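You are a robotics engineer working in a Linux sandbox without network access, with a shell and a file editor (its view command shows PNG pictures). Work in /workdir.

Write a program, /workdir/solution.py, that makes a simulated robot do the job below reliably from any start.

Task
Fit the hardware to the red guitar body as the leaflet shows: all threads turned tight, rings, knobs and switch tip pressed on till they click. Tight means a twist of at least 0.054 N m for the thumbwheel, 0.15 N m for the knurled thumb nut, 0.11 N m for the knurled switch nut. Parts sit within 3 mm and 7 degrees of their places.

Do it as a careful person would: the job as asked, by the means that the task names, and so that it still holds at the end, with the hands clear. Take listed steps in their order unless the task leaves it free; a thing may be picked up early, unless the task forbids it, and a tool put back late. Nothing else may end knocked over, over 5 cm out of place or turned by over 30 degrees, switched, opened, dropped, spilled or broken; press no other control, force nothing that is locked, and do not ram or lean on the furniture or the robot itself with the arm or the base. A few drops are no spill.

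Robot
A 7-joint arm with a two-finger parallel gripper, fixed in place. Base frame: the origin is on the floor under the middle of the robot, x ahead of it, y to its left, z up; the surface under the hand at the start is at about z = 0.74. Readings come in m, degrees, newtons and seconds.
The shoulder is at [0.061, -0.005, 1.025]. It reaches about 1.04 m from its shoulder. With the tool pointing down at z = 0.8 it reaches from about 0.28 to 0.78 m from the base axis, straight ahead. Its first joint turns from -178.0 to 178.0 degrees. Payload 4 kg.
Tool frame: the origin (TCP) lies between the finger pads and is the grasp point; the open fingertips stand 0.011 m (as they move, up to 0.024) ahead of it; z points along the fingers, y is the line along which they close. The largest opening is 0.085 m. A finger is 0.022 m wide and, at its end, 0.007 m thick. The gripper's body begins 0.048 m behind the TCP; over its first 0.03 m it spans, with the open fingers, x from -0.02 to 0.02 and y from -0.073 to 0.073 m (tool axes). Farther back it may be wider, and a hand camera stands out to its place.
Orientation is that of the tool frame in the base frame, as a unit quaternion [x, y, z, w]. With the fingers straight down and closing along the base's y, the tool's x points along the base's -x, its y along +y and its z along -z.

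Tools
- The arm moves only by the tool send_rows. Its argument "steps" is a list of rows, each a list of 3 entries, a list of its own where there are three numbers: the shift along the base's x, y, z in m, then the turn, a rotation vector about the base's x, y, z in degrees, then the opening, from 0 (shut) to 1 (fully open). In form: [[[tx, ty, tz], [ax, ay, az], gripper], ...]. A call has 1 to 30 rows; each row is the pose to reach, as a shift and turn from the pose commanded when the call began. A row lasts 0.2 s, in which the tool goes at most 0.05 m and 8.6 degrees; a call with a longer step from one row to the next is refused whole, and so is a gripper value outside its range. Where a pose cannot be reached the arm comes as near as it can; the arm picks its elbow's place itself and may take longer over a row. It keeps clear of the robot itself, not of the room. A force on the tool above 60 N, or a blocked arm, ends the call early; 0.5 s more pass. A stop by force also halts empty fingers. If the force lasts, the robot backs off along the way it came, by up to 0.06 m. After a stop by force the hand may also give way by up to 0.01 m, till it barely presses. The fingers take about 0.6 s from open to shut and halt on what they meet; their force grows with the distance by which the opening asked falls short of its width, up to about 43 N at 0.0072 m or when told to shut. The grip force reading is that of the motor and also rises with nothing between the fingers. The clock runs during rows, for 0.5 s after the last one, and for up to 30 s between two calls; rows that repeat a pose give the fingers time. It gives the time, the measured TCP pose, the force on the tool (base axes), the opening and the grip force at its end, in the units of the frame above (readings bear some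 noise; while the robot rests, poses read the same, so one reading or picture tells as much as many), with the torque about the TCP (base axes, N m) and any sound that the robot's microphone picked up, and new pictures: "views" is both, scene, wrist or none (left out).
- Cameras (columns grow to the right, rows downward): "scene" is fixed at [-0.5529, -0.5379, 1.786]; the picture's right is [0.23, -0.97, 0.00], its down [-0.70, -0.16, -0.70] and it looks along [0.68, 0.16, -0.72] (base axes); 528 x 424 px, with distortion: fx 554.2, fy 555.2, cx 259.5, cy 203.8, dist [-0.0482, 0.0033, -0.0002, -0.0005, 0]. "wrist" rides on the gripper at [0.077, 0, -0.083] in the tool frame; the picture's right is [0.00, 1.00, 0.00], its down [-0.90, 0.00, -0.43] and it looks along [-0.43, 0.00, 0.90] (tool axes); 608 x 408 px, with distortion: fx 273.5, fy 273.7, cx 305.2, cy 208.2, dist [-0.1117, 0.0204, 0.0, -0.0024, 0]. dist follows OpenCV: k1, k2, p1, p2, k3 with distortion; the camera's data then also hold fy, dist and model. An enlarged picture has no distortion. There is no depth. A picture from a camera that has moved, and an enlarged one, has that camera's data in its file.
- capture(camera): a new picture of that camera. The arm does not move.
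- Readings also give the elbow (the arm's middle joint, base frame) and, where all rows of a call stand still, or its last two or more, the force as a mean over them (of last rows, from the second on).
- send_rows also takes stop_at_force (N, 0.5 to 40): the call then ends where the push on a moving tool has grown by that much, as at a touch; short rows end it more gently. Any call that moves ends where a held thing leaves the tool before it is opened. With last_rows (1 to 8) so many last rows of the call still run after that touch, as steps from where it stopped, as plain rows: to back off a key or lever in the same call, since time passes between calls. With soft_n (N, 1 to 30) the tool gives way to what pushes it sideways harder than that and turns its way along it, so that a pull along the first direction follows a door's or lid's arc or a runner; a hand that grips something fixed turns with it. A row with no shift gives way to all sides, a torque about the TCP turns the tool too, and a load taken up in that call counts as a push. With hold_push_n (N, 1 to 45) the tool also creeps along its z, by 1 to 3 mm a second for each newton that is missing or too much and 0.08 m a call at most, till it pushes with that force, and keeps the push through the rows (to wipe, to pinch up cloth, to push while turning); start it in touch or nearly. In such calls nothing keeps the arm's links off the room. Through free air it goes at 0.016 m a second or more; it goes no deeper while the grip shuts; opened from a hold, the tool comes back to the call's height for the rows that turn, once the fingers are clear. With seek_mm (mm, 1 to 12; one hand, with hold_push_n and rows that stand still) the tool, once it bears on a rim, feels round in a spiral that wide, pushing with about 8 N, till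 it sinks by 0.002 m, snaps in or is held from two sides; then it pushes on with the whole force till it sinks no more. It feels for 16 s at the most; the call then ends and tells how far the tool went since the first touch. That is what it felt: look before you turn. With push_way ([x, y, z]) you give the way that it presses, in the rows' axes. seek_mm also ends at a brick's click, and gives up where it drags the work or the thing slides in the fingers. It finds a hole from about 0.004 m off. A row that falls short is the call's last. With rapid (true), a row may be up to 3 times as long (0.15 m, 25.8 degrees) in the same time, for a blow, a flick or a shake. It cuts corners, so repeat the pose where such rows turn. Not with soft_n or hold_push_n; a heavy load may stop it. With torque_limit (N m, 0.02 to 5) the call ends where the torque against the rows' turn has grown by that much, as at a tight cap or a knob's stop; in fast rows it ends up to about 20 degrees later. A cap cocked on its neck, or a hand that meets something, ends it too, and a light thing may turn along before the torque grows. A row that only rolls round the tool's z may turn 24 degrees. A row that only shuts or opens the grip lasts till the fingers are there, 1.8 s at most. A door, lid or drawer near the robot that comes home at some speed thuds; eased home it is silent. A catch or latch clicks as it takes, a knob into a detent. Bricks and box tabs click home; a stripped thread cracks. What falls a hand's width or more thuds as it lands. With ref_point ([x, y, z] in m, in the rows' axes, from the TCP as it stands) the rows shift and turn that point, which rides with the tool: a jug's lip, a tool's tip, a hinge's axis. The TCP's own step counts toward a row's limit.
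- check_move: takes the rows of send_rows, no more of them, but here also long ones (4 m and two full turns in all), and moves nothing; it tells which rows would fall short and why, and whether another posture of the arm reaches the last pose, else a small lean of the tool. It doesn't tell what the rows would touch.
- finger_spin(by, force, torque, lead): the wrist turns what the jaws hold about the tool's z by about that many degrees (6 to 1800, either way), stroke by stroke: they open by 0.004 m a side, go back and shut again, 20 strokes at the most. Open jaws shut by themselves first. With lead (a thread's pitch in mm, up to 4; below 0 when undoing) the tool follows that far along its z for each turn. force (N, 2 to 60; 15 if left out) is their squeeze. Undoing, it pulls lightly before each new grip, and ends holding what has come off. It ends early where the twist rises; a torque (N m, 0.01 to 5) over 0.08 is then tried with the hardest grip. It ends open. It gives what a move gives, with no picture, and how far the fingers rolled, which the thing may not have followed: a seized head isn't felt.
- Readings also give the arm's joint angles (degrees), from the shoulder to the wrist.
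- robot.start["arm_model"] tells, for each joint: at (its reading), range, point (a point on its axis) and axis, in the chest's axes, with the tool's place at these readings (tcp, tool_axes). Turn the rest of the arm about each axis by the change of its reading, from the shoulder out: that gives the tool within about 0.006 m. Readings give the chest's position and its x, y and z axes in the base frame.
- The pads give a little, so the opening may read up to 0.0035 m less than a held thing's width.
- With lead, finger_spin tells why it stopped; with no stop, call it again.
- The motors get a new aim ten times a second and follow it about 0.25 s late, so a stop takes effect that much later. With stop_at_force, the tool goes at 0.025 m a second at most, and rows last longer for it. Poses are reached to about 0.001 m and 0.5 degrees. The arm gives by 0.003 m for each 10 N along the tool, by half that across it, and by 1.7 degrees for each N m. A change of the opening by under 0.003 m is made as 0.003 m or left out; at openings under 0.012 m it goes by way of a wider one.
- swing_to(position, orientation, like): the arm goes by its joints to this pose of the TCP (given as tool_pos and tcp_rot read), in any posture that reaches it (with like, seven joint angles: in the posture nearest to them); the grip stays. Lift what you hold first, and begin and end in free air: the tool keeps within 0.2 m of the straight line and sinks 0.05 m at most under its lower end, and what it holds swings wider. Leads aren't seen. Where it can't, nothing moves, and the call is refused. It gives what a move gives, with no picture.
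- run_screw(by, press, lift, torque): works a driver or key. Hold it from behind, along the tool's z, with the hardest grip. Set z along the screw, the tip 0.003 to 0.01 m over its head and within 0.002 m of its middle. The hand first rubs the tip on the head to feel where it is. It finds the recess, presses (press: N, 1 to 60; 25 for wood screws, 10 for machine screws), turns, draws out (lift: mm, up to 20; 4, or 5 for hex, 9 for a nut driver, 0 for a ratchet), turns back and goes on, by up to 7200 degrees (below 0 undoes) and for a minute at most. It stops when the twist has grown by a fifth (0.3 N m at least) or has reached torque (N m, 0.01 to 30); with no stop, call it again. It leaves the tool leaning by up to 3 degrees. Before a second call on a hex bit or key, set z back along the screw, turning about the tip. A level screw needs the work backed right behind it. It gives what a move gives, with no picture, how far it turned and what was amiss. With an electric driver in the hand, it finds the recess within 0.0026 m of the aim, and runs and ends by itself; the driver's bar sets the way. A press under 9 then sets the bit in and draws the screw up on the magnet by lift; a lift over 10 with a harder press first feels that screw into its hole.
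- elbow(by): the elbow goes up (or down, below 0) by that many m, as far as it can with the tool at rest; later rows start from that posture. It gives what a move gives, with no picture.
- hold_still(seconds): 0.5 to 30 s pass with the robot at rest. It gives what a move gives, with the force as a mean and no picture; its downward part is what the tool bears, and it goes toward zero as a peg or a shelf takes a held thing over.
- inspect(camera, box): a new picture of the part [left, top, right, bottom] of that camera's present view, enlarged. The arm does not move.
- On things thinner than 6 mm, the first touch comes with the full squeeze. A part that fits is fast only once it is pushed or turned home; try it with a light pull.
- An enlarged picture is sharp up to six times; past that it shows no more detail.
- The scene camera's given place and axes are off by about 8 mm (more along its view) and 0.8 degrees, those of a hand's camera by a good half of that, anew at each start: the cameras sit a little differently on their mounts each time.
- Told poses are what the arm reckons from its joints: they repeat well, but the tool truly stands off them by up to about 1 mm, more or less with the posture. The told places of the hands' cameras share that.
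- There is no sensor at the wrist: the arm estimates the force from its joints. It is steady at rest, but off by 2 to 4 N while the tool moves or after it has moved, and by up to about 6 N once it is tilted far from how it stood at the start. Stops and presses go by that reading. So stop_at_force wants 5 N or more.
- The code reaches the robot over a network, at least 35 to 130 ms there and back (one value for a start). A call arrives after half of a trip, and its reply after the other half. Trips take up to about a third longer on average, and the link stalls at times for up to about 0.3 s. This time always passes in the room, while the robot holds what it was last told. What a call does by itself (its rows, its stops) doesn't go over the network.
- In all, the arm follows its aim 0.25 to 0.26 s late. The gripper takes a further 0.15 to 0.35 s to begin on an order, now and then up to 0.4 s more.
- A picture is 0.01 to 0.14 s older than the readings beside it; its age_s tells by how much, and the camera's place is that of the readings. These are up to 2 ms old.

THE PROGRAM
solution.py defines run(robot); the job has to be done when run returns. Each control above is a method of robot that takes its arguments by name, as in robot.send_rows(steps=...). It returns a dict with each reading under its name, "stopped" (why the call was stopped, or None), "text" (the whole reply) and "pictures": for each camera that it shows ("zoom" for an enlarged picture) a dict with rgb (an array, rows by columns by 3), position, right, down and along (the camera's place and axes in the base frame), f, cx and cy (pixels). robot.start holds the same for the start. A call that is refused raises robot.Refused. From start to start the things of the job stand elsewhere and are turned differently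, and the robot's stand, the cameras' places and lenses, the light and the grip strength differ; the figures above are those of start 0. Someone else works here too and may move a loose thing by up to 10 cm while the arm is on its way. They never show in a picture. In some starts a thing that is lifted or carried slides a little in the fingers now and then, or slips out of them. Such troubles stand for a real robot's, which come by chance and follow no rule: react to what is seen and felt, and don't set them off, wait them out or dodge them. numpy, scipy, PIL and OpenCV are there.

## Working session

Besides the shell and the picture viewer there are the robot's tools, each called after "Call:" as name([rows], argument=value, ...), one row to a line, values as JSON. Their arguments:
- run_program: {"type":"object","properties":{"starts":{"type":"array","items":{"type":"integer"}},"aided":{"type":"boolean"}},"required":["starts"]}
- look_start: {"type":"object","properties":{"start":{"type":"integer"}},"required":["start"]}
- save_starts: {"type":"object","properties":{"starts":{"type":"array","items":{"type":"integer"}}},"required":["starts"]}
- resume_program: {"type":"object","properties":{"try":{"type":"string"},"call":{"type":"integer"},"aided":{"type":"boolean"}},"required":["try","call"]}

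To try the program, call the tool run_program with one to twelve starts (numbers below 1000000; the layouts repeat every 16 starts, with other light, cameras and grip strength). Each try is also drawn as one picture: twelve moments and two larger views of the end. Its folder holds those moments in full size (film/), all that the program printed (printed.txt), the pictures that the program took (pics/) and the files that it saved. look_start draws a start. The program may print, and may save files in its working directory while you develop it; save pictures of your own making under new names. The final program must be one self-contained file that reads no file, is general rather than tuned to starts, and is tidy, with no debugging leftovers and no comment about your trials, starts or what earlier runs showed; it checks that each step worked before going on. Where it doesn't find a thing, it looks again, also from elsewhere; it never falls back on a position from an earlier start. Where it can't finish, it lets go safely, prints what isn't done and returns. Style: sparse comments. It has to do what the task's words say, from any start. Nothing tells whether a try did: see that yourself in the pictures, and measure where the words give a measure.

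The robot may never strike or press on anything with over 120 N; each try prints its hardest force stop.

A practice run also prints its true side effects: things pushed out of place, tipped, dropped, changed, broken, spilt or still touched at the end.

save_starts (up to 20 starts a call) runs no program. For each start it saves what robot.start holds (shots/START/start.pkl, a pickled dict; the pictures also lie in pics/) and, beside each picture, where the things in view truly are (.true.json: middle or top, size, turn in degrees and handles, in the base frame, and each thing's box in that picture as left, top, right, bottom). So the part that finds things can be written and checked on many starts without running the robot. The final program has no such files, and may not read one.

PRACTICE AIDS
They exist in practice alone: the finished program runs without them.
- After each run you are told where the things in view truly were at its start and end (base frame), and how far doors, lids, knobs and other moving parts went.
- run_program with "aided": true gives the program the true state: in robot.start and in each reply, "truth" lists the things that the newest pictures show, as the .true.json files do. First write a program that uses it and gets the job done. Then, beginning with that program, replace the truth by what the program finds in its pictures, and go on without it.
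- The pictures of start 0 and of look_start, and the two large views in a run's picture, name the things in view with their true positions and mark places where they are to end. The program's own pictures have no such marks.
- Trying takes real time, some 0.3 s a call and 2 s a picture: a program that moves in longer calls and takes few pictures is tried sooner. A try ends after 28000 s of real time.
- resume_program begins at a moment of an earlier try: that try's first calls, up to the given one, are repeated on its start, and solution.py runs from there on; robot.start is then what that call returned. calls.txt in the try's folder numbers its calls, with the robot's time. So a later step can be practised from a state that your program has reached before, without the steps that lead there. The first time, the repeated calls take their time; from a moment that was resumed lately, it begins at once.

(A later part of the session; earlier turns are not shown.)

```bash
cd /workdir && cat src/40_fit.py src/45_find.py src/50_room.py
```

```text
# ---------------------------------------------------------------- fitting shapes to pictures

def edge_field(rgb, seen, soft):
    """Saturated edge strength with twice the edge's direction as its phase."""
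    gx, gy = (cv2.Sobel(rgb, cv2.CV_32F, *d) / 8 for d in ((1, 0), (0, 1)))
    z = (gx * gx - gy * gy).sum(-1) + 2j * (gx * gy).sum(-1)
    return z / (np.abs(z) + soft ** 2) * cv2.erode(seen.astype(np.uint8), np.ones((3, 3)))


def edge_template(points, tangents, step, radius):
    template = np.zeros((2 * radius + 1,) * 2, np.complex64)
    uv = points[:, :2] / step + radius
    phase = -np.exp(2j * np.arctan2(tangents[:, 1], tangents[:, 0])) / len(uv)
    i, w = np.floor(uv).astype(int), uv % 1
    for a in (0, 1):
        for b in (0, 1):
            np.add.at(template, (i[:, 1] + b, i[:, 0] + a), phase * abs(1 - a - w[:, 0]) * abs(1 - b - w[:, 1]))
    return template


class Match:
    """The visible edges of a posed shape, paired with edges in a view."""

    def __init__(self, view, shape, pose, reach):
        self.view = view
        eye = carried(inverse(pose), view.camera[:3, 3])
        points, tangents = shape.edges(eye)
        uv = view.project(carried(pose, points))
        seen = view.shows(uv) & ~view.screened(carried(pose, points))
        self.points, uv = points[seen], uv[seen]
        self.scale = view.f / np.linalg.norm(eye - points.mean(0))
        self.reach = max(2.0, reach * self.scale)
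        if len(uv):
            way = unit(view.project(carried(pose, self.points + 1e-4 * tangents[seen])) - uv)
            self.normal = way[:, ::-1] * (1, -1)
            self.pair(uv)

    def pair(self, uv):
        d = np.arange(-self.reach - 1.5, self.reach + 1.6, 0.5)
        line = uv[:, None] + d[:, None] * self.normal[:, None]
        side = 1.5 * self.normal[:, None, ::-1] * (-1, 1)
        colours = sum(self.view.sample(line + k * side) for k in (-1, 0, 1)) / 3
        g = np.linalg.norm(colours[:, 2:] - colours[:, :-2], axis=2)
        mid, d = g[:, 1:-1], d[2:-2]
        peaks = ((mid >= g[:, 2:]) & (mid >= g[:, :-2])) * mid
        i, n = (np.sqrt(peaks) * np.exp(-(d / self.reach) ** 2)).argmax(1), np.arange(len(uv))
        a, b, c = g[n, i], g[n, i + 1], g[n, i + 2]
        self.offset = d[i] + 0.5 * np.clip(0.5 * (a - c) / np.minimum(a - 2 * b + c, -1e-6), -1, 1)
        self.target = uv + self.offset[:, None] * self.normal
        self.ridges = peaks ** 2 / (peaks ** 2 + 25)
        self.weight = self.ridges[n, i]

    def misses(self, pose, camera=None):
        return ((self.view.project(carried(pose, self.points), camera) - self.target) * self.normal).sum(1)

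    def merits(self, shifts, blur):
        """Summed edge strength for rows of shifts (px) along the normals."""
        sigma = max(1.2, 2 * blur * self.scale)
        ridges = ndimage.gaussian_filter1d(self.ridges, sigma, mode="constant") * sigma * 2.5
        columns = np.clip(np.round(2 * (shifts + self.reach - 0.5)).astype(int), 0, ridges.shape[1] - 1)
        return np.minimum(ridges, 1)[np.arange(len(ridges)), columns].sum(1)


def matches_of(views, shape, pose, reach):
    return [m for m in (Match(view, shape, pose, reach * MM) for view in views) if len(m.points)]


def slopes(function, x):
    return np.array([function(x + e) - function(x - e) for e in np.eye(len(x)) * 1e-6]).T / 2e-6


def settle(misses, weight, scale, x, centre, spread, rounds=3):
    """Robust least squares with a Gaussian prior on x."""
    for _ in range(rounds):
        r, J = misses(x), slopes(misses, x)
        w = weight / (scale ** 2 + r ** 2)
        x = x - np.linalg.solve(J.T @ (J * w[:, None]) + np.diag(spread ** -2.0),
                                J.T @ (w * r) + (x - centre) / spread ** 2)
    return x


def scatter(matches, posed, spread):
    """The best of many trial poses, drawn ever closer together."""
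    random, best = np.random.default_rng(0), np.zeros(6)
    rates = [slopes(lambda v: m.misses(posed(v)), best) for m in matches]
    count = sum(len(m.points) for m in matches)
    for width, blur in ((1.0, 0.35), (0.45, 0.22), (0.2, 0.12)):
        trials = np.vstack([best, best + random.normal(size=(1200, 6)) * spread * width])
        merit = sum(m.merits(trials @ J.T, blur * MM) for m, J in zip(matches, rates)) / count
        best = trials[(merit - 0.004 * ((trials / spread) ** 2).sum(1)).argmax()]
    return best


def support(views, shape, pose):
    """Share of the shape's visible edges that the pictures bear out."""
    hits = [m.weight * (np.abs(m.offset) < max(1.0, 0.35 * MM * m.scale)) for m in matches_of(views, shape, pose, 0.7)]
    hits = np.concatenate(hits + [np.zeros(0)])
    return hits.mean() if len(hits) > 15 else 0.0


def refine(views, shape, pose, spread, axes=np.eye(4), search=True):
    """Fits a pose; spread is its doubt in mm and degrees along axes given in the shape's frame."""
    spread = np.maximum(np.r_[np.multiply(spread[:3], MM), np.radians(spread[3:])], 1e-6)
    x, before, after = np.zeros(6), pose @ axes, inverse(axes)

    def posed(v):
        return before @ nudge(v) @ after
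    matches = matches_of(views, shape, pose, 3 * spread[:3].max() / MM + 2) if search else []
    if matches:
        x = scatter(matches, posed, spread)
    for reach in (0.9, 0.6, 0.4):
        matches = matches_of(views, shape, posed(x), reach)
        if matches:
            x = settle(lambda v: np.concatenate([m.misses(posed(v)) for m in matches]),
                       np.concatenate([m.weight for m in matches]),
                       np.concatenate([np.full(len(m.points), max(0.6, m.reach / 4)) for m in matches]),
                       x, np.zeros(6), spread, rounds=2)
    return posed(x)


def rough_body(view):
    """The body's pose from its red silhouette."""
    step = 0.006
    xs, ys = np.arange(-0.7, 1.1, step), np.arange(-1.0, 1.0, step)
    rgb, seen = view.rectified(grid(xs, ys, TABLE_Z + 0.8 * BODY_HEIGHT))
    red = np.clip((rgb[..., 0] / (rgb[..., 1:].max(-1) + 8) - 1.15) / 0.35, 0, 1)
    yaws = np.arange(-180, 180, 3)
    templates = []
    for yaw in yaws:
        corners = BODY_OUTLINE @ about(2, yaw)[:2, :2].T * MM / step + 45
        inside = cv2.fillPoly(np.zeros((91, 91), np.uint8), [np.int32(np.round(corners))], 1)
        templates.append((2.0 * inside - cv2.dilate(inside, np.ones((7, 7)))) / inside.sum())
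    scores = correlate((2 * red - 1) * seen, templates)
    score, yaw, at = max((s.max(), yaw, s.argmax()) for yaw, s in zip(yaws, scores))
    row, col = divmod(at, len(xs))
    return score, level([xs[col], ys[row], TABLE_Z + BODY_HEIGHT], yaw)


def locate_body(view, guess, reach=0.03, turn=8, heights=range(-20, 21, 4)):
    """The body's pose from the rims of its two pickup cavities."""
    step = 0.001
    span = np.arange(-0.08 - reach, 0.08 + reach, step)
    points, tangents = CAVITY_RIMS.edges(UP)
    yaws = np.arange(-turn, turn + 0.1, 1.0)
    templates = [edge_template(carried(about(2, a), points), carried(about(2, a), tangents), step, 80) for a in yaws]
    found = []
    for z in np.multiply(heights, MM):
        field = edge_field(*view.rectified(carried(guess, grid(span, span, z))), soft=6)
        _, yaw, at = max((s.max(), yaw, s.argmax()) for yaw, s in zip(yaws, correlate(field, templates)))
        row, col = divmod(at, len(span))
        pose = refine([view], CAVITY_RIMS, guess @ level([span[col], span[row], z], yaw), (1, 1, 3, 0.5, 0.5, 0.7))
        found.append((support([view], CAVITY_RIMS, pose), pose))
    return max(found, key=lambda f: f[0])


def calibrate(views, poses):
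    """The hand camera's mount and the body's pose that suit all the views."""
    def mount(v):
        return NOMINAL_MOUNT @ nudge(v[:6])

    def body(v):
        return start @ nudge(v[6:])
    start = level(np.r_[np.mean([T[:2, 3] for T in poses], 0), TABLE_Z + BODY_HEIGHT], heading(poses[0][:3, 0]))
    matches = [Match(view, CAVITY_RIMS, pose, 0.6 * MM) for view, pose in zip(views, poses)]
    spread = np.r_[[0.005] * 3, [0.01] * 3, 0.05, 0.05, 2e-5, 2e-5, 2e-5, 0.1]
    x = np.zeros(12)
    for scale in (30, 5, 1):
        x = settle(lambda v: np.concatenate([m.misses(body(v), m.view.tool @ mount(v)) for m in matches]),
                   np.concatenate([m.weight for m in matches]), scale, x, np.zeros(12), spread)
    error = max(np.median(np.abs(m.misses(body(x), m.view.tool @ mount(x)))) / m.scale for m in matches)
    return mount(x), body(x), error



# ---------------------------------------------------------------- finding parts

class Part:
    """A thing of some kind, where it was last seen."""

    def __init__(self, kind, pose, views, likeness=1.0):
        self.kind, self.pose, self.views = kind, pose, views
        self.score = (likeness + support(views, kind.shape, pose)) / 2
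        self.colour = colour_of(views, kind, pose)

    @property
    def middle(self):
        return carried(self.pose, UP * self.kind.height / 2)

    def clashes(self, other):
        """Whether the two sightings cannot both be true."""
        kinds = {self.kind, other.kind}
        if len(kinds) > 1 and (kinds & set(RESTS) or RING in kinds and not kinds & {PAD, PICKUP}):
            return False
        small, large = sorted((self, other), key=lambda part: part.kind.radius)
        outline = carried(large.pose, large.kind.corners)[:, :2] / MM
        inside = cv2.pointPolygonTest(cv2.convexHull(np.float32(outline)), tuple(small.middle[:2] / MM), True)
        return inside > -0.2 * small.kind.width / MM


def mosaic_edges(views, points):
    field = np.zeros(points.shape[:2], np.complex64)
    for view in views:
        rgb, seen = view.rectified(points)
        if seen.any():
            edges = edge_field(rgb, seen, soft=5)
            field = np.where(np.abs(edges) > np.abs(field), edges, field)
    return field


def colour_of(views, kind, pose):
    """Median colour of a part's upper side."""
    scale = {RING: (0.9, 0.91, 1), TIP: (0.5, 0.5, 0.5)}.get(kind, (0.82, 0.82, 1))
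    points = carried(pose, kind.shape.solids[0].upper * scale)
    colours = np.vstack([rgb[seen] for rgb, seen in (view.rectified(points) for view in views)])
    return np.median(colours, 0) if len(colours) else np.full(3, np.nan)


def candidates(views, kind, region, half, count):
    """Likely poses of a kind lying within half (x, y) of a level frame on the surface."""
    step = np.clip(kind.radius / 18, 0.0006, 0.0016)
    points, tangents = kind.shape.edges(carried(inverse(kind.lying), 10 * UP))
    points, tangents = carried(kind.lying, points), tangents @ kind.lying[:3, :3].T
    z = 0.006 if kind is TIP else kind.shape.solids[0].z1 * MM
    face = (np.abs(points[:, 2] - z) < (0.01 if kind is TIP else 0.001)) & (np.abs(tangents[:, 2]) < 0.7)
    period = 180 if kind in RESTS else kind.period
    yaws = np.arange(0, period or 1, np.degrees(1.6 * step / kind.radius))
    radius = int(kind.radius / step) + 3
    templates = [edge_template(carried(about(2, a), points[face]), carried(about(2, a), tangents[face]), step, radius)
                 for a in yaws]
    xs, ys = (np.arange(-h - kind.radius, h + kind.radius, step) for h in half)
    field = mosaic_edges(views, carried(region, grid(xs, ys, z + kind.perch)))
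    best, turn = np.full(field.shape, -1.0), np.zeros(field.shape)
    for yaw, score in zip(yaws, correlate(field, templates)):
        turn[score > best] = yaw
        best = np.maximum(best, score)
    found = []
    while len(found) < count and best.max() > 0.4:
        row, col = divmod(best.argmax(), len(xs))
        pose = region @ level([xs[col], ys[row], kind.perch], turn[row, col]) @ kind.lying
        if kind.tint is None or kind.tint(colour_of(views, kind, pose)):
            found.append((best.max(), pose))
        cv2.circle(best, (int(col), int(row)), int(0.008 / step), -1.0, -1)
    return found


def fit_part(views, kind, pose, floor, leeway):
    """Fits a loose part: flat on the floor or on a rest, unless a tilted pose does better by the leeway."""
    lying = kind.lying if tilt_of(pose) > 60 else np.eye(4)
    axes = frame(UP * kind.height / 2, lying[:3, :3].T)
    centre = pose @ axes
    turn = min(8.0, np.degrees(0.001 / kind.radius)) if kind.period else 0
    snug = (1, 1, 0.25, 0.1, 0.1, turn)

    def flat(z, yaw=0):
        return level(np.r_[centre[:2, 3], floor + z], heading(centre[:3, 0]) + yaw) @ lying

    def rated(start, spread, bonus):
        fit = refine(views, kind.shape, start, spread, axes)
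        sunk = max(0.0, floor - 0.001 - carried(fit, kind.corners)[:, 2].min())
        return support(views, kind.shape, fit) + bonus - 0.1 * sunk / MM, fit
    fits = [rated(flat(z), snug, leeway - z) for z in ((0, 0.0013, 0.008) if kind.perch else (0,))]
    if kind in RESTS or tilt_of(pose) > 60:
        fits.append(rated(flat(0, 180), snug, leeway))
    elif max(merit for merit, _ in fits) < 0.97:
        fits.append(rated(pose, (1, 1, 2, 3, 3, turn), 0))
        for a in np.arange(6 * (kind in (WHEEL, WASHER))) * np.pi / 3:
            tipped = nudge(np.radians(25 if kind is WHEEL else 12) * np.r_[0, 0, 0, np.cos(a), np.sin(a), 0])
            fits.append(rated(flat(0.004) @ axes @ tipped @ inverse(axes), (0.7, 0.7, 1, 5, 5, 0), 0))
    return max(fits, key=lambda fit: fit[0])[1]


def sightings(views, kinds, region, half):
    found = []
    for kind in kinds:
        for likeness, pose in candidates(views, kind, region, half, kind.count + 1):
            if likeness > 0.45:
                found.append(Part(kind, fit_part(views, kind, pose, region[2, 3], 0.3), views, likeness))
    return found


def sifted(found, known=()):
    """The best sightings that agree with each other and with the number of each kind."""
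    kept = []
    for part in sorted(found, key=lambda p: -p.score):
        have = sum(other.kind is part.kind for other in kept + list(known))
        if part.score > 0.6 and have < part.kind.count and not any(part.clashes(other) for other in kept):
            kept.append(part)
    return kept


# ---------------------------------------------------------------- free room

def filled(corners, n=7):
    """Points on the surface of a box given by its eight corners."""
    w = np.c_[np.linspace(1, 0, n), np.linspace(0, 1, n)]
    points = np.einsum("ia,jb,kc,abcd->ijkd", w, w, w, corners.reshape(2, 2, 2, 3))
    shell = np.ones((n, n, n), bool)
    shell[1:-1, 1:-1, 1:-1] = False
    return points[shell]


HAND_BODY = np.vstack([filled(box(*limits) * MM) for limits in [
    ((-36, 36), (-45, 45), (-170, -85)), ((-42, 42), (-42, 42), (-330, -170)),
    ((38, 100), (-16, 16), (-127, -83)), ((38, 82), (-48, 48), (-167, -146)), ((-57, -34), (-20, 20), (-123, -83))]])


@lru_cache(None)
def hand_points(*openings):
    """Points on the fingers' ends, and on the rest of the hand, in the tool frame."""
    pieces = [[filled(piece) for piece in finger_boxes(opening)] for opening in openings]
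    return np.vstack([p for each in pieces for p in each[:6]]), np.vstack(pieces[-1][6:] + [HAND_BODY])


LEAFLET_FOOT, LEAFLET_LEAN, LEAFLET_HEIGHT, WALL = 0.173, np.radians(30), 0.27, 0.382


class Relief:
    """The heights of all that stands on the table, on a millimetre grid along the body's axes."""
    CORNER = np.array([-650, -400])

    def __init__(self, body, leaflet, parts):
        self.back, self.leaflet = inverse(body), leaflet
        self.z = np.full((900, 1300), TABLE_Z, np.float32)
        outline = np.int32(BODY_OUTLINE - self.CORNER)
        cv2.fillPoly(self.z, [outline], body[2, 3])
        cv2.polylines(self.z, [outline], True, body[2, 3], 9)
        for rim, _ in RIMS.values():
            cv2.fillPoly(self.z, [np.int32(np.round(rim - self.CORNER))], body[2, 3] - CAVITY_DEPTH * MM)
        for solid in sum(FITTINGS.values(), []):
            self.stand(carried(body, solid.corners))
        for part in parts:
            hole = carried(part.pose, RING.shape.marks[0][0]) if part.kind is RING else None
            for solid in part.kind.shape.solids:
                self.stand(carried(part.pose, solid.corners), hole)
        self.grown = {}

    def cells(self, points):
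        return np.round(carried(self.back, points)[..., :2] / MM - self.CORNER).astype(np.int32)

    def stand(self, corners, hole=None):
        mask = cv2.fillConvexPoly(np.zeros(self.z.shape, np.uint8), cv2.convexHull(self.cells(corners)), 1)
        if hole is not None:
            cv2.fillConvexPoly(mask, cv2.convexHull(self.cells(hole)), 0)
        np.maximum(self.z, np.float32(corners[:, 2].max()), out=self.z, where=mask > 0)

    def heights(self, points, margin):
        """The greatest height within margin (mm) of each point."""
        if margin not in self.grown:
            kernel = cv2.getStructuringElement(cv2.MORPH_ELLIPSE if margin < 10 else cv2.MORPH_RECT,
                                               (2 * margin + 1,) * 2)
            self.grown[margin] = cv2.dilate(self.z, kernel)
        cells = np.clip(self.cells(points), 0, np.array(self.z.shape[::-1]) - 1)
        return self.grown[margin][cells[..., 1], cells[..., 0]]

    def depth(self, points, margin):
        return (self.heights(points, margin) - points[:, 2]).max()

    def intrusion(self, tool, openings, margin=1):
        """By how much the tool would have to rise to be clear."""
        ends, others = hand_points(*(round(opening, 3) for opening in openings))
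        return max(self.depth(carried(tool, ends), margin), self.depth(carried(tool, others), 2 * margin + 1) + 0.003)

    def gap(self, tool, opening, load=np.zeros((0, 3))):
        """How far the hand and its load keep from the leaflet and the wall behind it."""
        points = np.vstack(hand_points(round(opening, 3)) + (load,))
        x, y, z = (carried(self.back @ tool, points) + UP * BODY_HEIGHT).T
        before = (LEAFLET_FOOT - y) * np.cos(LEAFLET_LEAN) + z * np.sin(LEAFLET_LEAN)
        board = np.max([self.leaflet[0] - x, x - self.leaflet[1], before, -before - 0.04, z - LEAFLET_HEIGHT], axis=0)
        return min(board.min(), WALL - y.max())


def leaflet_sides(views, table):
    """Where the leaflet's stand ends to the left and right, along the body."""
    sides = []
    for xs in (np.arange(-0.3, -0.16, MM), np.arange(0.27, 0.13, -MM)):
        field = mosaic_edges(views, carried(table, grid(xs, np.arange(0.19, 0.31, MM))))
        lines = np.flatnonzero(np.percentile(ndimage.maximum_filter1d(field.real, 3), 25, axis=0) > 0.6)
        sides.append(xs[lines[0] if len(lines) else 0])
    return sides
```

```bash
cd /workdir && cat src/60_hand.py src/70_grips.py src/80_bench.py src/85_handling.py
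```

```text
# ---------------------------------------------------------------- the arm

FULL_OPENING = 0.085


class Hand:
    """Moves the tool and takes pictures with its camera."""

    def __init__(self, robot):
        self.robot, self.reply = robot, robot.start
        self.order = robot.start["grip_width"]
        self.mount = NOMINAL_MOUNT
        self.lens = robot.start["pictures"]["wrist"]
        self.offsets = []
        model = robot.start["arm_model"]
        shoulder, elbow, wrist = (np.array(model["point"][i]) for i in (1, 3, 5))
        self.shoulder = np.r_[model["point"][0][:2], shoulder[2]] + robot.start["chest position"]
        self.links = [np.linalg.norm(v) for v in (elbow - shoulder, wrist - elbow, model["tcp"] - wrist)]

    @property
    def pose(self):
        return frame(self.reply["tool_pos"], Rotation.from_quat(self.reply["tcp_rot"]).as_matrix())

    @property
    def width(self):
        return self.reply["grip_width"]

    def bearing(self, p):
        return heading(p - self.shoulder)

    def wrist(self, T):
        return T[:3, 3] - self.links[2] * T[:3, 2] - self.shoulder

    def joints(self, T):
        """Joint angles for a pose with the elbow up, or None where it is out of comfortable reach."""
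        upper, fore, _ = self.links
        w = self.wrist(T)
        d = np.linalg.norm(w)
        if not 0.27 < d < upper + fore - 0.008 or np.hypot(w[0], w[1]) < 0.17:
            return None
        bend = np.degrees(np.arccos((d * d - upper ** 2 - fore ** 2) / (2 * upper * fore)))
        raised = np.degrees(np.arccos(w[2] / d) - np.arccos((d * d + upper ** 2 - fore ** 2) / (2 * d * upper)))
        R = ((about(2, heading(w)) @ about(1, raised + bend)).T @ T @ about(2, 180))[:3, :3]
        roll, pitch, spin = heading(R[:, 2]), np.degrees(np.arccos(R[2, 2])), heading(R[2] * (-1, 1, 1))
        if abs(roll) > 130 or not 12 < pitch < 111 or abs(spin) > 155:
            return None
        return [heading(w), raised, 0.0, bend, -roll, pitch, -spin]

    def within_reach(self, T):
        """The pose, drawn toward the shoulder if need be."""
        w = self.wrist(T)
        room = np.sqrt(max((sum(self.links[:2]) - 0.007) ** 2 - w[2] ** 2, 0.01))
        excess = max(0.0, np.hypot(w[0], w[1]) - room)
        return frame(-excess * unit(w * (1, 1, 0))) @ T

    def send(self, poses, **options):
        now = self.pose
        grip = float(np.clip(self.order / FULL_OPENING, 0, 1))
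        rows = [[(T[:3, 3] - now[:3, 3]).tolist(), np.degrees(rotvec(T @ inverse(now))).tolist(), grip]
                for T in poses]
        self.reply = self.robot.send_rows(steps=rows, **options)
        return self.reply["stopped"]

    def line(self, goal, step=0.03, **options):
        """Goes straight to a nearby pose."""
        now = self.pose
        shift, turn = goal[:3, 3] - now[:3, 3], rotvec(goal @ inverse(now))
        n = int(min(29, 1 + max(np.linalg.norm(shift) / step, np.degrees(np.linalg.norm(turn)) / 8)))
        poses = [frame(now[:3, 3] + shift * s, rotation(turn * s) @ now[:3, :3]) for s in np.arange(1, n + 1) / n]
        return self.send(poses + poses[-1:], **options)

    def unwound(self, T):
        """Position, lean and yaw of a pose, the yaw counted the way the wrist can turn."""
        lean = arc(-UP, T[:3, 2])
        bearing = self.bearing(T[:3, 3])
        yaw = bearing + wrapped(heading(rotation(-lean) @ T[:3, 0]) - bearing)
        return np.r_[T[:3, 3], np.degrees(lean[:2]), yaw]

    def path(self, waypoints):
        """Poses a row apart from the first waypoint to the last."""
        states = [self.unwound(T) for T in waypoints]
        poses = [waypoints[0]]
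        for a, b in zip(states, states[1:]):
            turn = np.linalg.norm(b[3:5] - a[3:5]) + abs(b[5] - a[5])
            n = int(1 + max(np.linalg.norm(b[:3] - a[:3]) / 0.025, turn / 7.5))
            for s in np.linspace(a, b, n + 1)[1:]:
                lean = rotation(np.radians([s[3], s[4], 0]))
                poses.append(self.within_reach(frame(s[:3], lean @ pointing(s[:3], s[5])[:3, :3])))
        return poses[:-1] + waypoints[-1:]

    def follow(self, waypoints):
        """Goes through free air by way of the given poses."""
        poses = [self.pose]
        for T in waypoints:
            poses += self.path([poses[-1], T])[1:]
        for i in range(1, len(poses), 22):
            rows = poses[i:i + 22]
            if self.send(rows) or apart(self.pose, rows[-1]) > 0.015:
                raise Setback(f"the arm was held up on its way ({self.reply['stopped']})")

    def swing(self, T):
        """Goes to a pose by the joints, ending with the elbow up."""
        self.reply = self.robot.swing_to(position=T[:3, 3].tolist(), like=[float(a) for a in self.joints(T)],
                                         orientation=Rotation.from_matrix(T[:3, :3]).as_quat().tolist())

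    def open(self, opening):
        self.order = opening
        self.send([self.pose] * 2)

    def wrap(self, picture):
        camera = told_pose(picture)
        tool = camera @ inverse(NOMINAL_MOUNT)
        self.offsets.append(tool[:3, 3] - self.reply["tool_pos"])
        tool[:3, 3] = self.reply["tool_pos"] + (self.offsets[-1] - np.mean(self.offsets, 0)) / 2
        return View(picture, tool @ self.mount, tool, self.width)

    def zoom(self, centre, half):
        """The enlarged picture round a pixel of the hand camera."""
        size = np.array(self.lens["rgb"].shape[1::-1])
        half = np.clip(half, size / 12, size / 2)
        centre = np.clip(centre, half, size - half)
        corners = np.r_[centre - half, centre + half].round()
        return self.robot.inspect(camera="wrist", box=[int(c) for c in corners])["pictures"]["zoom"]

    def look(self, points):
        """A view that takes in the given points."""
        uv = View(self.lens, self.pose @ self.mount).project(np.asarray(points))
        return self.wrap(self.zoom((uv.min(0) + uv.max(0)) / 2, np.ptp(uv, axis=0) / 2))

    def aimed(self, target, distance, yaw, lean):
        """A pose whose camera faces the target, leaning or turned otherwise where the reach asks for it."""
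        outward = wrapped(self.bearing(target) - yaw)
        changes = sorted(product(np.linspace(0, 1, 5), range(-30, 56, 5)), key=lambda c: abs(c[1]) + 30 * c[0])
        for share, more in changes:
            T = pointing((0, 0, 0), yaw + share * outward, np.clip(lean + more, -25, 55))
            camera = T @ self.mount
            T[:3, 3] = target - distance * camera[:3, 2] - camera[:3, 3]
            if self.joints(T):
                return T
        raise Setback("the camera cannot be brought there")


# ---------------------------------------------------------------- grips

class Hold:
    """Two opposite faces to pinch (mm): their distance, top, and how far down the pads should and must reach."""

    def __init__(self, width, top, bite, least, way=None, at=(0, 0), final=True):
        self.width, self.top, self.bite, self.least = np.multiply([width, top, bite, least], MM)
        self.way, self.at, self.final = way, np.r_[at, 0] * MM, final


def spread_along(width, top, bite, least, offset):
    return [Hold(width, top, bite, least, 0, (0, y), final=False) for y in (0, -offset, offset)]


HOLDS = {
    WHEEL: [Hold(18, 5, 6, 2.8)],
    THUMB_NUT: [Hold(21, 10, 8, 4)],
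    SWITCH_NUT: [Hold(19, 6.5, 5.8, 3.5)],
    WASHER: [Hold(36, 2, 4, 1.4)],
    KNOB: [Hold(25, 13, 11, 6)],
    TIP: [Hold(9.2, 13.6, 10, 7)],
    PAD: [Hold(37.5, 8, 3.5, 3, 0), Hold(69.5, 8, 7, 4, 90, final=False)] + spread_along(37.5, 8, 7, 4, 18),
    PICKUP: [Hold(38, 21.5, 8.5, 7, 0), Hold(70, 21.5, 16, 8, 90, final=False)] + spread_along(38, 21.5, 16, 8, 15),
    RING: [Hold(48, 7, 5.8, 3.5, 0)] + spread_along(48, 7, 6, 3, 24)
    + [Hold(8.3, 7, 6, 3, 90, (0, y), final=False) for y in (-39.7, 39.7)],
    TAILPIECE: [Hold(18.4, 14.5, 13, 10, 0), Hold(58.2, 14.5, 6, 5, 90, final=False)]
    + spread_along(18.4, 14.5, 13, 9, 16),
    BRIDGE: [Hold(12, 10, 8.5, 5, 0)] + spread_along(12, 10, 9, 5, 24),
    GUARD: [Hold(45.5, 2.5, 4, 1.8, 80, (22, -0.8)), Hold(45.5, 2.5, 4, 1.8, 85, (0, 2), final=False),
            Hold(41, 2.5, 4, 1.8, 85, (-20, 4), final=False)],
}
LYING_TIP = [Hold(9.2, 9, 8.6, 7, 90, (x, 0), final=False) for x in (0, 2)] + [Hold(17, 9, 8.6, 7, 0, final=False)]
LEANS = (0, 10, 20, 30, 38, 46, 54, 60, 64, -15, -30)


Grip = namedtuple("Grip", "tool held width opening cost final")


def pinch(base, hold, yaw, lean, roll):
    """The tool pose that puts the pads' lowest corners as far down the hold as they should go."""
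    T = pointing((0, 0, 0), yaw, lean)
    slope = np.tan(np.radians(abs(lean) + 0.01))
    side = np.copysign(1, lean)
    corner = carried(T, [-0.011 * side, 0, fingertip(hold.width)])
    back = side * min(0.011 * np.cos(np.radians(lean)), 0.0015 * (1 / slope - slope))
    ahead = about(2, yaw)[:3, 0]
    T[:3, 3] = -corner - back * ahead
    return base @ frame(hold.at + UP * (hold.top - hold.bite), rotation(ahead * np.radians(roll))) @ T


def grips(part, relief, hand, awkward=False):
    """The ways to take hold of a part where it lies, the best first; awkward ones turn it as the jaws close."""
    lying = tilt_of(part.pose) > 60
    base = part.pose @ inverse(part.kind.lying) if lying else part.pose
    outward = hand.bearing(part.middle)
    found = []
    for hold in LYING_TIP if lying else HOLDS[part.kind]:
        skews = (0, -13, 13, -25, 25, -35, 35) if awkward and hold.way is not None else (0,)
        rolls = (0, -11, 11) if awkward and 0.005 < hold.top and hold.width < 0.03 else (0,)
        if hold.way is None:
            yaws = outward - heading(base[:3, 0]) + np.arange(-150, 151, 3 if awkward else 10)
        else:
            yaws = (hold.way + 90, hold.way - 90)
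        for yaw, skew, lean, roll in product(yaws, skews, LEANS, rolls):
            span = hold.width / np.cos(np.radians(skew)) + 0.022 * np.tan(np.radians(abs(skew)))
            tool = pinch(base, hold, yaw + skew, lean, roll)
            if (span > FULL_OPENING - 0.005 or tilt_of(tool) > 65 or abs(tool[2, 1]) > 0.3
                    or not hand.joints(lifted(tool, 0.01))):
                continue
            for gap, margin, penalty in ((0.011, 3, 0), (0.008, 2, 1), (0.005, 1, 3)):
                opening = min(span + gap, FULL_OPENING)
                rise = max(0.0, relief.intrusion(tool, (hold.width, opening), margin) + 0.0004)
                if hold.bite - rise >= hold.least and relief.gap(tool, opening) > (4 * margin - 2) * MM:
                    cost = (penalty + 2 * rise / hold.bite + tilt_of(tool) / 20 + 8 * abs(tool[2, 1]) + abs(skew) / 6
                            + abs(wrapped(heading(tool[:3, 0]) - outward)) / 120 + np.linalg.norm(hold.at) * 40)
                    held = inverse(lifted(pinch(base, hold, yaw, lean, 0), rise)) @ part.pose
                    final = hold.final and not (lean or skew or roll)
                    found.append(Grip(lifted(tool, rise), held, hold.width, opening, cost, final))
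                    break
    if found or awkward:
        return sorted(found, key=lambda grip: grip.cost)
    return grips(part, relief, hand, awkward=True)


# ---------------------------------------------------------------- looking round and moving about

class Lost(Setback):
    """A part is not where it was thought to be."""


class Bench:
    """Knows where things are, and moves the hand among them."""

    def __init__(self, robot):
        self.robot, self.hand = robot, Hand(robot)
        self.body, self.leaflet = None, (-0.3, 0.27)
        self.loose, self.fitted, self.held = [], [], None

    @property
    def table(self):
        return lifted(self.body, -BODY_HEIGHT)

    @property
    def load(self):
        return carried(self.held.pose, self.held.kind.corners) if self.held else np.zeros((0, 3))

    def relief(self, without=None):
        return Relief(self.body, self.leaflet, [part for part in self.loose + self.fitted if part is not without])

    def floor_under(self, p):
        return float(Relief(self.body, self.leaflet, []).heights(p, 0))

    def find_body(self):
        hand = self.hand
        scene = self.robot.start["pictures"]["scene"]
        _, body = rough_body(View(scene, told_pose(scene)))
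        middle = carried(body, [-0.02, -0.03, 0])
        hand.swing(hand.aimed(middle, 0.42, hand.bearing(middle), 25.5))
        _, body = rough_body(hand.wrap(hand.zoom(np.zeros(2), np.full(2, np.inf))))
        views, poses = [], []
        for x, distance, yaw, lean in [(0, 0.26, 0, 10), (-0.09, 0.25, 80, 0), (0.09, 0.25, 80, 5),
                                       (-0.09, 0.25, -80, 5), (0.09, 0.25, -80, 0), (0, 0.21, 0, -5)]:
            hand.follow([hand.aimed(carried(body, [x, 0, 0]), distance, heading(body[:3, 1]) + yaw, lean)])
            margin = 0.012 if views else 0.03
            view = hand.look(carried(body, box([-0.065 - margin, 0.065 + margin], [-0.036 - margin, 0.036 + margin], [0])))
            score, pose = locate_body(view, body)
            if not views:
                body = level(np.r_[pose[:2, 3], body[2, 3]], heading(pose[:3, 0]))
            views.append(view)
            poses.append(pose)
        hand.mount, self.body, error = calibrate(views, poses)

    def overlook(self, x, y, lean, tiles, half):
        """Views of tiles of the table from one place above it."""
        self.travel(self.hand.aimed(carried(self.table, [x, y, 0]), 0.42, heading(self.body[:3, 1]), lean))
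        return [self.hand.look(carried(self.table, box([a - half[0], a + half[0]], [b - half[1], b + half[1]], [0])))
                for a, b in tiles]

    def survey(self):
        """Finds the loose parts and their rests."""
        self.hand.order = FULL_OPENING
        kinds = [kind for kind in KINDS + RESTS if sum(part.kind is kind for part in self.fitted) < kind.count]
        found, sides = [], []
        for x in (-0.345, -0.015, 0.315):
            if abs(x) > 0.1:
                views = self.overlook(x, 0.06, 25.5, [(x, y) for y in (-0.12, 0.06, 0.24)], (0.15, 0.1))
                found += sightings(views, kinds, self.table @ frame([x, 0.06, 0]), (0.13, 0.27))
                sides += views
            else:
                views = self.overlook(x, -0.19, 12, [(x - 0.12, -0.16), (x + 0.12, -0.16)], (0.14, 0.09))
                found += sightings(views, kinds, self.table @ frame([x, -0.16, 0]), (0.21, 0.045))
        self.leaflet = leaflet_sides(sides, self.table)
        self.loose = sifted(found, self.fitted)

    def travel(self, goal):
        """Goes to a pose, low over what is in the way and round the leaflet."""
        hand, relief, load = self.hand, self.relief(), self.load
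        opening = max(hand.order, hand.width)

        def detour(T):
            x, y, _ = carried(relief.back, T[:3, 3])
            side = min(0, self.leaflet[0] - 0.13 - x) if x < 0 else max(0, self.leaflet[1] + 0.13 - x)
            aside = frame(self.body[:3, 0] * side * (y > 0.15)) @ T
            return [aside, frame(-self.body[:3, 1] * max(0, y - 0.04)) @ aside]

        def raised(poses):
            need = np.array([max([relief.intrusion(T, [opening], 6)] + (
                [relief.depth(carried(T, load), 6)] if self.held else [])) + 0.008 for T in poses]).clip(0)
            s = np.cumsum([0] + [np.linalg.norm((a - b)[:2, 3]) + 0.003 for a, b in zip(poses, poses[1:])])
            z = np.array([T[2, 3] for T in poses])
            slack = (np.abs(s[:, None] - s) - 0.02).clip(0) + 1.0 * (need == 0)
            rise = ((z + need - slack).max(1) - z).clip(0)
            return [hand.within_reach(lifted(T, h)) for T, h in zip(poses, rise)]
        start = hand.pose
        out, back = detour(start), detour(goal)
        wanted = min([0.015] + [relief.gap(T, opening, load) - 0.002 for T in (start, goal)])
        routes = []
        for way in ([], [out[1], back[1]], out + back[::-1]):
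            poses = raised(hand.path([start] + way + [goal]))
            routes.append((min(wanted, *(relief.gap(T, opening, load) for T in poses)), poses))
            if routes[-1][0] >= wanted:
                break
        gap, poses = max(routes, key=lambda route: route[0])
        if gap < min(wanted, 0) - 0.003:
            raise Setback("there is no way round the leaflet")
        hand.follow(poses + [goal, goal])

    def view_of(self, pose, kind, margin=0.008):
        corners = carried(pose, kind.corners[::3])
        return self.hand.look(np.vstack([corners + shift for shift in box(*[[-margin, margin]] * 2, [0])]))

    def viewpoint(self, target, distance, yaw, lean):
        """A free pose from which to see the target."""
        relief, hand = self.relief(), self.hand
        for back, turn in product((0, 0.04, 0.09, 0.16), (0, -30, 30, -60, 60)):
            T = hand.aimed(target, distance + back, hand.bearing(target) + yaw + turn, lean)
            if relief.gap(T, hand.order) > 0.015 and relief.intrusion(T, [hand.order], 6) < -0.01:
                return T
        raise Setback("there is no room to look from")


# ---------------------------------------------------------------- picking up and setting down

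class Handler(Bench):
    """Picks parts up and brings them to a place."""

    def watch(self, part):
        """Corrects a loose part's pose from a close look."""
        view = self.view_of(part.pose, part.kind)
        floor = self.floor_under(part.middle)
        part.views = part.views[-2:] + [view]
        pose = fit_part(part.views, part.kind, part.pose, floor, 0.06)
        if support([view], part.kind.shape, pose) < 0.5:
            raise Lost(f"the {part.kind.name} is not where it was")
        part.pose = pose

    def approach(self, part, choose):
        """Comes close to a part, looking on the way, till the chosen grip holds good; None if there is none."""
        hand = self.hand
        part.views = []
        if part.kind in (WHEEL, WASHER):
            for yaw in (-60, 60):
                self.travel(self.viewpoint(part.middle, 0.2, yaw, -5))
                self.watch(part)
        for looks in range(5):
            grip = choose(grips(part, self.relief(part), hand))
            if grip is None:
                return None
            start = grip.tool @ frame(-0.045 * UP)
            if looks and apart(start, hand.pose) < 0.008 and np.linalg.norm(rotvec(start @ inverse(hand.pose))) < 0.2:
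                return grip
            hand.order = grip.opening
            self.travel(hand.within_reach(start))
            self.watch(part)
        return grip

    def grasp(self, part, grip):
        hand = self.hand
        hand.order = grip.opening
        hand.line(grip.tool @ frame(-0.03 * UP))
        hand.line(grip.tool, 0.003, stop_at_force=8)
        if apart(hand.pose, grip.tool) > 0.002:
            hand.line(hand.pose @ frame(-0.04 * UP))
            raise Lost(f"the fingers met something beside the {part.kind.name}")
        hand.open(max(0.0, grip.width - 0.009))
        if not -0.004 < hand.width - grip.width < 0.003:
            self.let_go(0.012)
            raise Lost(f"the {part.kind.name} was not gripped")
        self.loose.remove(part)
        part.pose = inverse(hand.pose) @ grip.tool @ grip.held
        self.held = part
        hand.line(hand.within_reach(lifted(hand.pose, 0.016)), 0.006)

    def let_go(self, gap=0.008, back=0.03):
        hand = self.hand
        self.held = None
        hand.open(min(hand.width + gap, FULL_OPENING))
        hand.line(hand.within_reach(hand.pose @ frame(-back * UP)), 0.01)

    def check_hold(self):
        """Measures how the part sits between the fingers."""
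        part, shape = self.held, self.held.kind.shape
        view = self.view_of(self.hand.pose @ part.pose, part.kind, 0.004)
        axes = frame(UP * part.kind.height / 2, part.pose[:3, :3].T)
        fits = [refine([view], shape, view.tool @ part.pose, spread, axes)
                for spread in ((0.7, 0.2, 0.5, 0.7, 1.5, 0.7), (2, 0.3, 2, 2, 6, 2))]
        scores = [support([view], shape, fit) for fit in fits]
        if max(scores) < 0.45:
            raise Lost(f"the {part.kind.name} has slipped")
        part.pose = inverse(view.tool) @ fits[int(scores[1] > scores[0] + 0.05)]

    def sight_body(self, at):
        """The body's pose as its fittings near a place show it from here."""
        near = [place for place in FITTINGS if np.hypot(*np.subtract(place, at)) < 60]
        rims = [rim for place, rim in RIMS.items() if np.hypot(*np.subtract(place, at)) < 60]
        shape = Shape(sum((FITTINGS[place] for place in near), []), rims)
        points = np.vstack([solid.corners for solid in shape.solids] + [p for p, _ in shape.marks])
        view = self.hand.look(np.vstack([carried(self.body, points + shift) for shift in box(*[[-0.006, 0.006]] * 2, [0])]))
        view.screens = [(part.kind.shape, part.pose) for part in self.fitted + self.loose if part.kind not in RESTS]
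        if self.held:
            view.screens.append((self.held.kind.shape, view.tool @ self.held.pose))
        body = refine([view], shape, self.body, (0.6, 0.6, 0.15, 0.01, 0.01, 0.1), frame(np.r_[at, 0] * MM))
        return body if support([view], shape, body) > 0.4 else None
```

```bash
cd /workdir && cat dev/devtools.py dev/e7.py dev/sub.py dev/off.py dev/tile.py; ls runs runs/014_start9 runs/014_start9/pics | head -80; cut -c1-330 runs/014_start9/printed.txt | tail -60
```

```text
import pickle, time as _time, traceback as _tb
LOG=[];VERBOSE=[1];CALLS=[0]
np.set_printoptions(precision=2,suppress=True,linewidth=200)
def keep(tag, view, **k):
    LOG.append(dict(tag=tag,call=CALLS[0],pic=dict(rgb=view.rgb,f=view.f,cx=view.centre[0],cy=view.centre[1],dist=view.k),camera=view.camera,tool=view.tool,opening=view.opening,**k))
def dump(**k):
    pickle.dump(dict(log=LOG,**k),open('log.pkl','wb'))
class Traced:
    def __init__(s,r): s.r=r;s.start=r.start;s.Refused=r.Refused;s.bench=None
    def __getattr__(s,n):
        f=getattr(s.r,n)
        def g(**k):
            r=f(**k);CALLS[0]+=1
            if n!='inspect' and (VERBOSE[0]>1 or VERBOSE[0] and (r.get('stopped') or n not in('send_rows','swing_to') or len(k)>1 and n=='send_rows')):
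                b=s.bench.body if s.bench and s.bench.body is not None else np.eye(4)
                print(f"  #{CALLS[0]} {n} { {a:v for a,v in k.items() if a!='steps'} } p{carried(inverse(b),r['tool_pos'])*1e3} F{np.array(r['wrist_force'])} Tz{r['torque'][2]:.3f} w{r['grip_width']*1e3:.1f} g{r['grip_force']:.0f} stop={r['stopped']}",
                      {a:v for a,v in r.items() if a not in KNOWN})
                if VERBOSE[0]>2: print('     ',r['text'][:900].replace('\n',' | '))
            return r
        return g
KNOWN={'clock','tool_pos','tcp_rot','wrist_force','torque','grip_width','grip_force','joint angles','elbow','chest position','chest axes','stopped','text','pictures','truth','arm_model'}
def rel(b,P):
    Q=inverse(b)@P;return f"{Q[:3,3]*1e3} rot{np.degrees(rotvec(Q))}"
def state(f):
    return dict(body=f.body,mount=f.hand.mount,leaflet=f.leaflet,order=f.hand.order,offsets=f.hand.offsets,
      parts={g:[(p.kind.name,p.pose,p.colour,p.score) for p in L if p] for g,L in(('loose',f.loose),('fitted',f.fitted),('held',[f.held]))})
def restore(f,S):
    K={k.name:k for k in KINDS+RESTS}
    f.body,f.hand.mount,f.leaflet,f.hand.order,f.hand.offsets=S['body'],S['mount'],S['leaflet'],S['order'],S['offsets']
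    def mk(n,P,c,s):
        p=Part.__new__(Part);p.kind,p.pose,p.colour,p.score,p.views=K[n],P,c,s,[];return p
    f.loose,f.fitted,held=([mk(*a) for a in S['parts'][g]] for g in('loose','fitted','held'));f.held=held[0] if held else None
def mark(f,name):
    pickle.dump(state(f),open(f'state_{CALLS[0]}.pkl','wb'));print(f'== {name} at call {CALLS[0]} t={f.hand.reply["clock"]:.0f}')
_look=Hand.look
def _l(s,p):
    v=_look(s,p);keep('look',v);return v
Hand.look=_l
def run(robot):
    R=Traced(robot);f=Handler(R);R.bench=f;hand=f.hand
    try:
        f.find_body();f.survey();print([(p.kind.name,round(p.score,2)) for p in f.loose],f.leaflet);mark(f,'surveyed')
        part=max((p for p in f.loose if p.kind is WHEEL),key=lambda p:p.pose[2,3])
        grip=f.approach(part,lambda G:next((g for g in G if g.final),None));print('part',rel(f.table,part.pose),'held',rel(np.eye(4),grip.held))
        VERBOSE[0]=2
        f.grasp(part,grip);VERBOSE[0]=1
        at=POSTS[0];seat=f.body@level(np.r_[at,19.1]*MM,0)
        def tool(seat,h):
            T=pointing((0,0,0),heading(f.body[:3,1]));T=frame(rot=rotation(arc((T@part.pose)[:3,2],UP)))@T
            T[:3,3]=seat[:3,3]+UP*h-(T@part.pose)[:3,3];return T
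        f.travel(tool(seat,.025));print('held',rel(np.eye(4),part.pose));f.check_hold();print('held',rel(np.eye(4),part.pose))
        b=f.sight_body(at);print('body',rel(f.body,b));seat=b@level(np.r_[at,19.1]*MM,0)
        VERBOSE[0]=3
        hand.line(tool(seat,.002));hand.line(tool(seat,.002));mark(f,'above')
        hand.line(tool(seat,-.008),.0007,stop_at_force=6);print('wheel',rel(f.body,hand.pose@part.pose));f.view_of(hand.pose@part.pose,WHEEL);mark(f,'touch')
        for i in range(3):
            hand.reply=R.finger_spin(by=1800,force=15,torque=.08,lead=.7);print('wheel',rel(f.body,hand.pose@part.pose));f.view_of(hand.pose@part.pose,WHEEL,.015)
    except Exception: _tb.print_exc(file=__import__('sys').stdout)
    dump()
def sub(p,*pairs):
    s=open('/workdir/'+p).read()
    for a,b in pairs:
        assert a in s,(p,a);s=s.replace(a,b)
    open('/workdir/'+p,'w').write(s)
def between(p,a,b,new):
    s=open('/workdir/'+p).read();i=s.index(a);j=s.index(b,i) if b else len(s)
    open('/workdir/'+p,'w').write(s[:i]+new+s[j:])
import glob,pickle,time,sys,os
exec(''.join(open(f).read() for f in sorted(glob.glob('/workdir/src/*.py'))))
np.set_printoptions(precision=2,suppress=True,linewidth=170)
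def loadrun(d):
    D=pickle.load(open(d+'/log.pkl','rb'))
    for e in D['log']:
        e['view']=View(e['pic'],e['camera'],e['tool'],e['opening'])
    return D
def survey_dir(s): return sorted(glob.glob(f'/workdir/runs/0[01][890]_start{s}'))[-1]
def sheet(ims,cols,out,sc=1):
    H=max(i.shape[0] for i in ims);W=max(i.shape[1] for i in ims);rows=(len(ims)+cols-1)//cols
    o=np.zeros((H*rows,W*cols,3),np.uint8)
    for k,i in enumerate(ims): o[k//cols*H:k//cols*H+i.shape[0],k%cols*W:k%cols*W+i.shape[1]]=np.clip(i,0,255)
    if sc!=1: o=cv2.resize(o,None,fx=sc,fy=sc,interpolation=cv2.INTER_AREA)
    cv2.imwrite(out,o[:,:,::-1])
def overlay(view,items,colour=(0,255,0)):
    im=np.ascontiguousarray(view.rgb).copy()
    for shape,pose in items:
        p,_=shape.edges(carried(inverse(pose),view.camera[:3,3]));uv=view.project(carried(pose,p))
        for u in uv[view.shows(uv)]: cv2.circle(im,tuple(int(a) for a in np.round(u*16)),10,colour,-1,cv2.LINE_AA,4)
    return im
import sys,cv2,numpy as np,glob,os
# usage: tile.py out cols scale files...
out,cols,sc=sys.argv[1],int(sys.argv[2]),float(sys.argv[3]); fs=sys.argv[4:]
ims=[]
for f in fs:
    i=cv2.imread(f); i=cv2.resize(i,None,fx=sc,fy=sc,interpolation=cv2.INTER_AREA if sc<1 else cv2.INTER_CUBIC)
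    cv2.putText(i,os.path.basename(f)[:-4],(3,14),0,0.45,(255,0,255),1); ims.append(i)
H=max(i.shape[0] for i in ims);W=max(i.shape[1] for i in ims)
rows=(len(ims)+cols-1)//cols
o=np.zeros((H*rows,W*cols,3),np.uint8)
for k,i in enumerate(ims): o[k//cols*H:k//cols*H+i.shape[0],k%cols*W:k%cols*W+i.shape[1]]=i
cv2.imwrite(out,o)
runs:
002_start1
003_start1
004_start1
005_start1
006_start1
008_start1
008_start11
009_start0
009_start2
009_start3
009_start4
009_start5
009_start6
009_start7
009_start8
010_start10
010_start11
010_start12
010_start13
010_start14
010_start15
010_start9
011_start1
012_start9
013_start9
014_start9

runs/014_start9:
calls.txt
film
film.png
log.pkl
pics
printed.txt
solution.py
state_26.pkl
state_44.pkl
state_46.pkl

runs/014_start9/pics:
000_scene.json
000_scene.png
000_wrist.json
000_wrist.png
003_zoom.json
003_zoom.png
005_zoom.json
005_zoom.png
008_zoom.json
008_zoom.png
010_zoom.json
010_zoom.png
014_zoom.json
014_zoom.png
016_zoom.json
016_zoom.png
019_zoom.json
019_zoom.png
021_zoom.json
021_zoom.png
023_zoom.json
023_zoom.png
024_zoom.json
024_zoom.png
027_zoom.json
027_zoom.png
028_zoom.json
028_zoom.png
031_zoom.json
031_zoom.png
032_zoom.json
032_zoom.png
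033_zoom.json
033_zoom.png
037_zoom.json
037_zoom.png
040_zoom.json
040_zoom.png
042_zoom.json
[('switch washer', np.float64(0.99)), ('pad', np.float64(0.98)), ('ring', np.float64(0.97)), ('pad', np.float64(0.96)), ('thumb nut', np.float64(0.95)), ('thumbwheel', np.float64(0.95)), ('pickguard', np.float64(0.94)), ('thumb nut', np.float64(0.94)), ('ring', np.float64(0.93)), ('switch nut', np.float64(0.91)), ('knob', np.flo
== surveyed at call 26 t=47
part [-400.35  -45.15    7.82] rot[-0.05 -0.04  0.  ] held [ 0.    0.   23.39] rot[ -50.04 -172.9    -0.  ]
  #36 send_rows {} p[-400.35  -45.5    15.41] F[-1.2 -1.4  0.6] Tz-0.040 w28.8 g0 stop=None {"joints allow a turn about the tool's z of": [240.0, -190.0]}
  #37 send_rows {'stop_at_force': 8} p[-400.28  -45.    -15.09] F[ 0.1 -0.5  1.3] Tz0.110 w28.8 g0 stop=None {"joints allow a turn about the tool's z of": [240.0, -200.0]}
  #38 send_rows {} p[-400.35  -44.93  -14.89] F[ 0.2 -0.5  1.7] Tz0.090 w17.6 g36 stop=None {'mean force': [0.08, -0.49, 1.54], "joints allow a turn about the tool's z of": [240.0, -200.0]}
  #39 send_rows {} p[-400.63  -45.08    1.11] F[-1.3  0.   0.4] Tz-0.080 w17.6 g36 stop=None {"joints allow a turn about the tool's z of": [240.0, -200.0]}
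held [-0.02 -0.22 23.28] rot[ -50.36 -172.6    -0.09]
held [-0.07  0.18 22.95] rot[ -50.15 -172.71   -0.28]
body [ 0.27 -0.18 -0.14] rot[-0.    0.    0.01]
  #43 send_rows {} p[-89.11  36.96  44.51] F[-1.3  0.   1. ] Tz-0.010 w17.6 g36 stop=None {"joints allow a turn about the tool's z of": [220.0, -220.0]}
      clock: 83.5 | tool_pos: [0.4445, -0.3484, 0.8305] | tcp_rot: [0.923, -0.386, -0.002, 0.004] | wrist_force: [-1.3, 0.0, 1.0] | torque: [0.04, -0.12, -0.01] | grip_width: 0.0176 | grip_force: 35.9 | joint angles: [-25.4, 43.2, 28.0, 89.3, -23.0, 53.3, 15.4] | elbow: [0.32, -0.1299, 1.329] | joints allow a turn about the tool
  #44 send_rows {} p[-89.04  37.04  43.21] F[-1.2 -0.1  0.7] Tz0.020 w17.6 g36 stop=None {"joints allow a turn about the tool's z of": [220.0, -220.0]}
      clock: 84.5 | tool_pos: [0.4445, -0.3485, 0.8292] | tcp_rot: [0.924, -0.382, -0.002, -0.001] | wrist_force: [-1.2, -0.1, 0.7] | torque: [0.2, -0.23, 0.02] | grip_width: 0.0176 | grip_force: 36.2 | joint angles: [-26.0, 43.3, 27.5, 89.2, -23.2, 53.4, 16.2] | elbow: [0.319, -0.133, 1.329] | joints allow a turn about the tool
== above at call 44 t=84
  #45 send_rows {'stop_at_force': 6} p[-89.04  37.6   34.21] F[-1.2  0.2  0.7] Tz0.080 w17.6 g35 stop=None {"joints allow a turn about the tool's z of": [220.0, -220.0]}
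      clock: 88.0 | tool_pos: [0.4449, -0.3489, 0.8202] | tcp_rot: [0.924, -0.382, -0.002, -0.001] | wrist_force: [-1.2, 0.2, 0.7] | torque: [0.01, -0.03, 0.08] | grip_width: 0.0176 | grip_force: 35.3 | joint angles: [-26.2, 44.2, 27.1, 89.5, -23.6, 52.3, 16.5] | elbow: [0.322, -0.136, 1.325] | joints allow a turn about the tool
wheel [-88.87  37.43  11.26] rot[ -0.26   0.13 -57.47]
== touch at call 46 t=88
  #47 finger_spin {'by': 1800, 'force': 15, 'torque': 0.08, 'lead': 0.7} p[-87.7   38.95  34.51] F[-0.1 -0.9 -1. ] Tz-0.110 w3.5 g51 stop=the grip shut on nothing {'mean force': [0.5, -1.45, -0.15], 'fingers rolled': 380.0, 'strokes': 3}
      clock: 128.8 | tool_pos: [0.4449, -0.3508, 0.8205] | tcp_rot: [0.843, -0.537, 0.003, 0.005] | wrist_force: [-0.1, -0.9, -1.0] | mean force: [0.5, -1.45, -0.15] | torque: [-0.03, 0.05, -0.11] | grip_width: 0.0035 | grip_force: 51.4 | joint angles: [-28.7, 43.3, 22.5, 89.7, -19.3, 50.4, -7.1] | elbow: [0.312, -0.1441, 1.3299
wheel [-87.36  39.01  11.56] rot[  0.74   0.15 -77.54]
  #49 finger_spin {'by': 1800, 'force': 15, 'torque': 0.08, 'lead': 0.7} p[-87.91  37.32  35.51] F[-1.3 -0.9  0. ] Tz0.010 w12.8 g0 stop=None {'mean force': [-1.06, -1.01, 0.2], 'fingers rolled': 900.0, 'strokes': 7}
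      clock: 199.1 | tool_pos: [0.4439, -0.3495, 0.8215] | tcp_rot: [0.54, 0.842, -0.004, 0.001] | wrist_force: [-1.3, -0.9, 0.0] | mean force: [-1.06, -1.01, 0.2] | torque: [0.23, -0.19, 0.01] | grip_width: 0.0128 | grip_force: 0.1 | joint angles: [-10.5, 53.3, 57.8, 90.7, -48.6, 63.7, -165.1] | elbow: [0.393, -0.07, 1.2721] | 
wheel [-87.88  37.53  12.56] rot[ -0.49  -0.47 102.1 ]
  #51 finger_spin {'by': 1800, 'force': 15, 'torque': 0.08, 'lead': 0.7} p[-88.26  37.96  35.41] F[-0.1 -0.5  0.8] Tz-0.150 w12.8 g0 stop=None {'mean force': [-0.43, -0.72, 0.44], 'fingers rolled': 720.0, 'strokes': 5}
      clock: 266.0 | tool_pos: [0.4446, -0.3497, 0.8214] | tcp_rot: [0.539, 0.842, -0.006, 0.0] | wrist_force: [-0.1, -0.5, 0.8] | mean force: [-0.43, -0.72, 0.44] | torque: [0.1, 0.1, -0.15] | grip_width: 0.0128 | grip_force: 0.1 | joint angles: [-10.9, 52.9, 56.5, 90.3, -47.3, 63.2, -166.1] | elbow: [0.391, -0.072, 1.275] | ch
wheel [-88.13  38.14  12.46] rot[ -0.76  -0.59 102.2 ]
```

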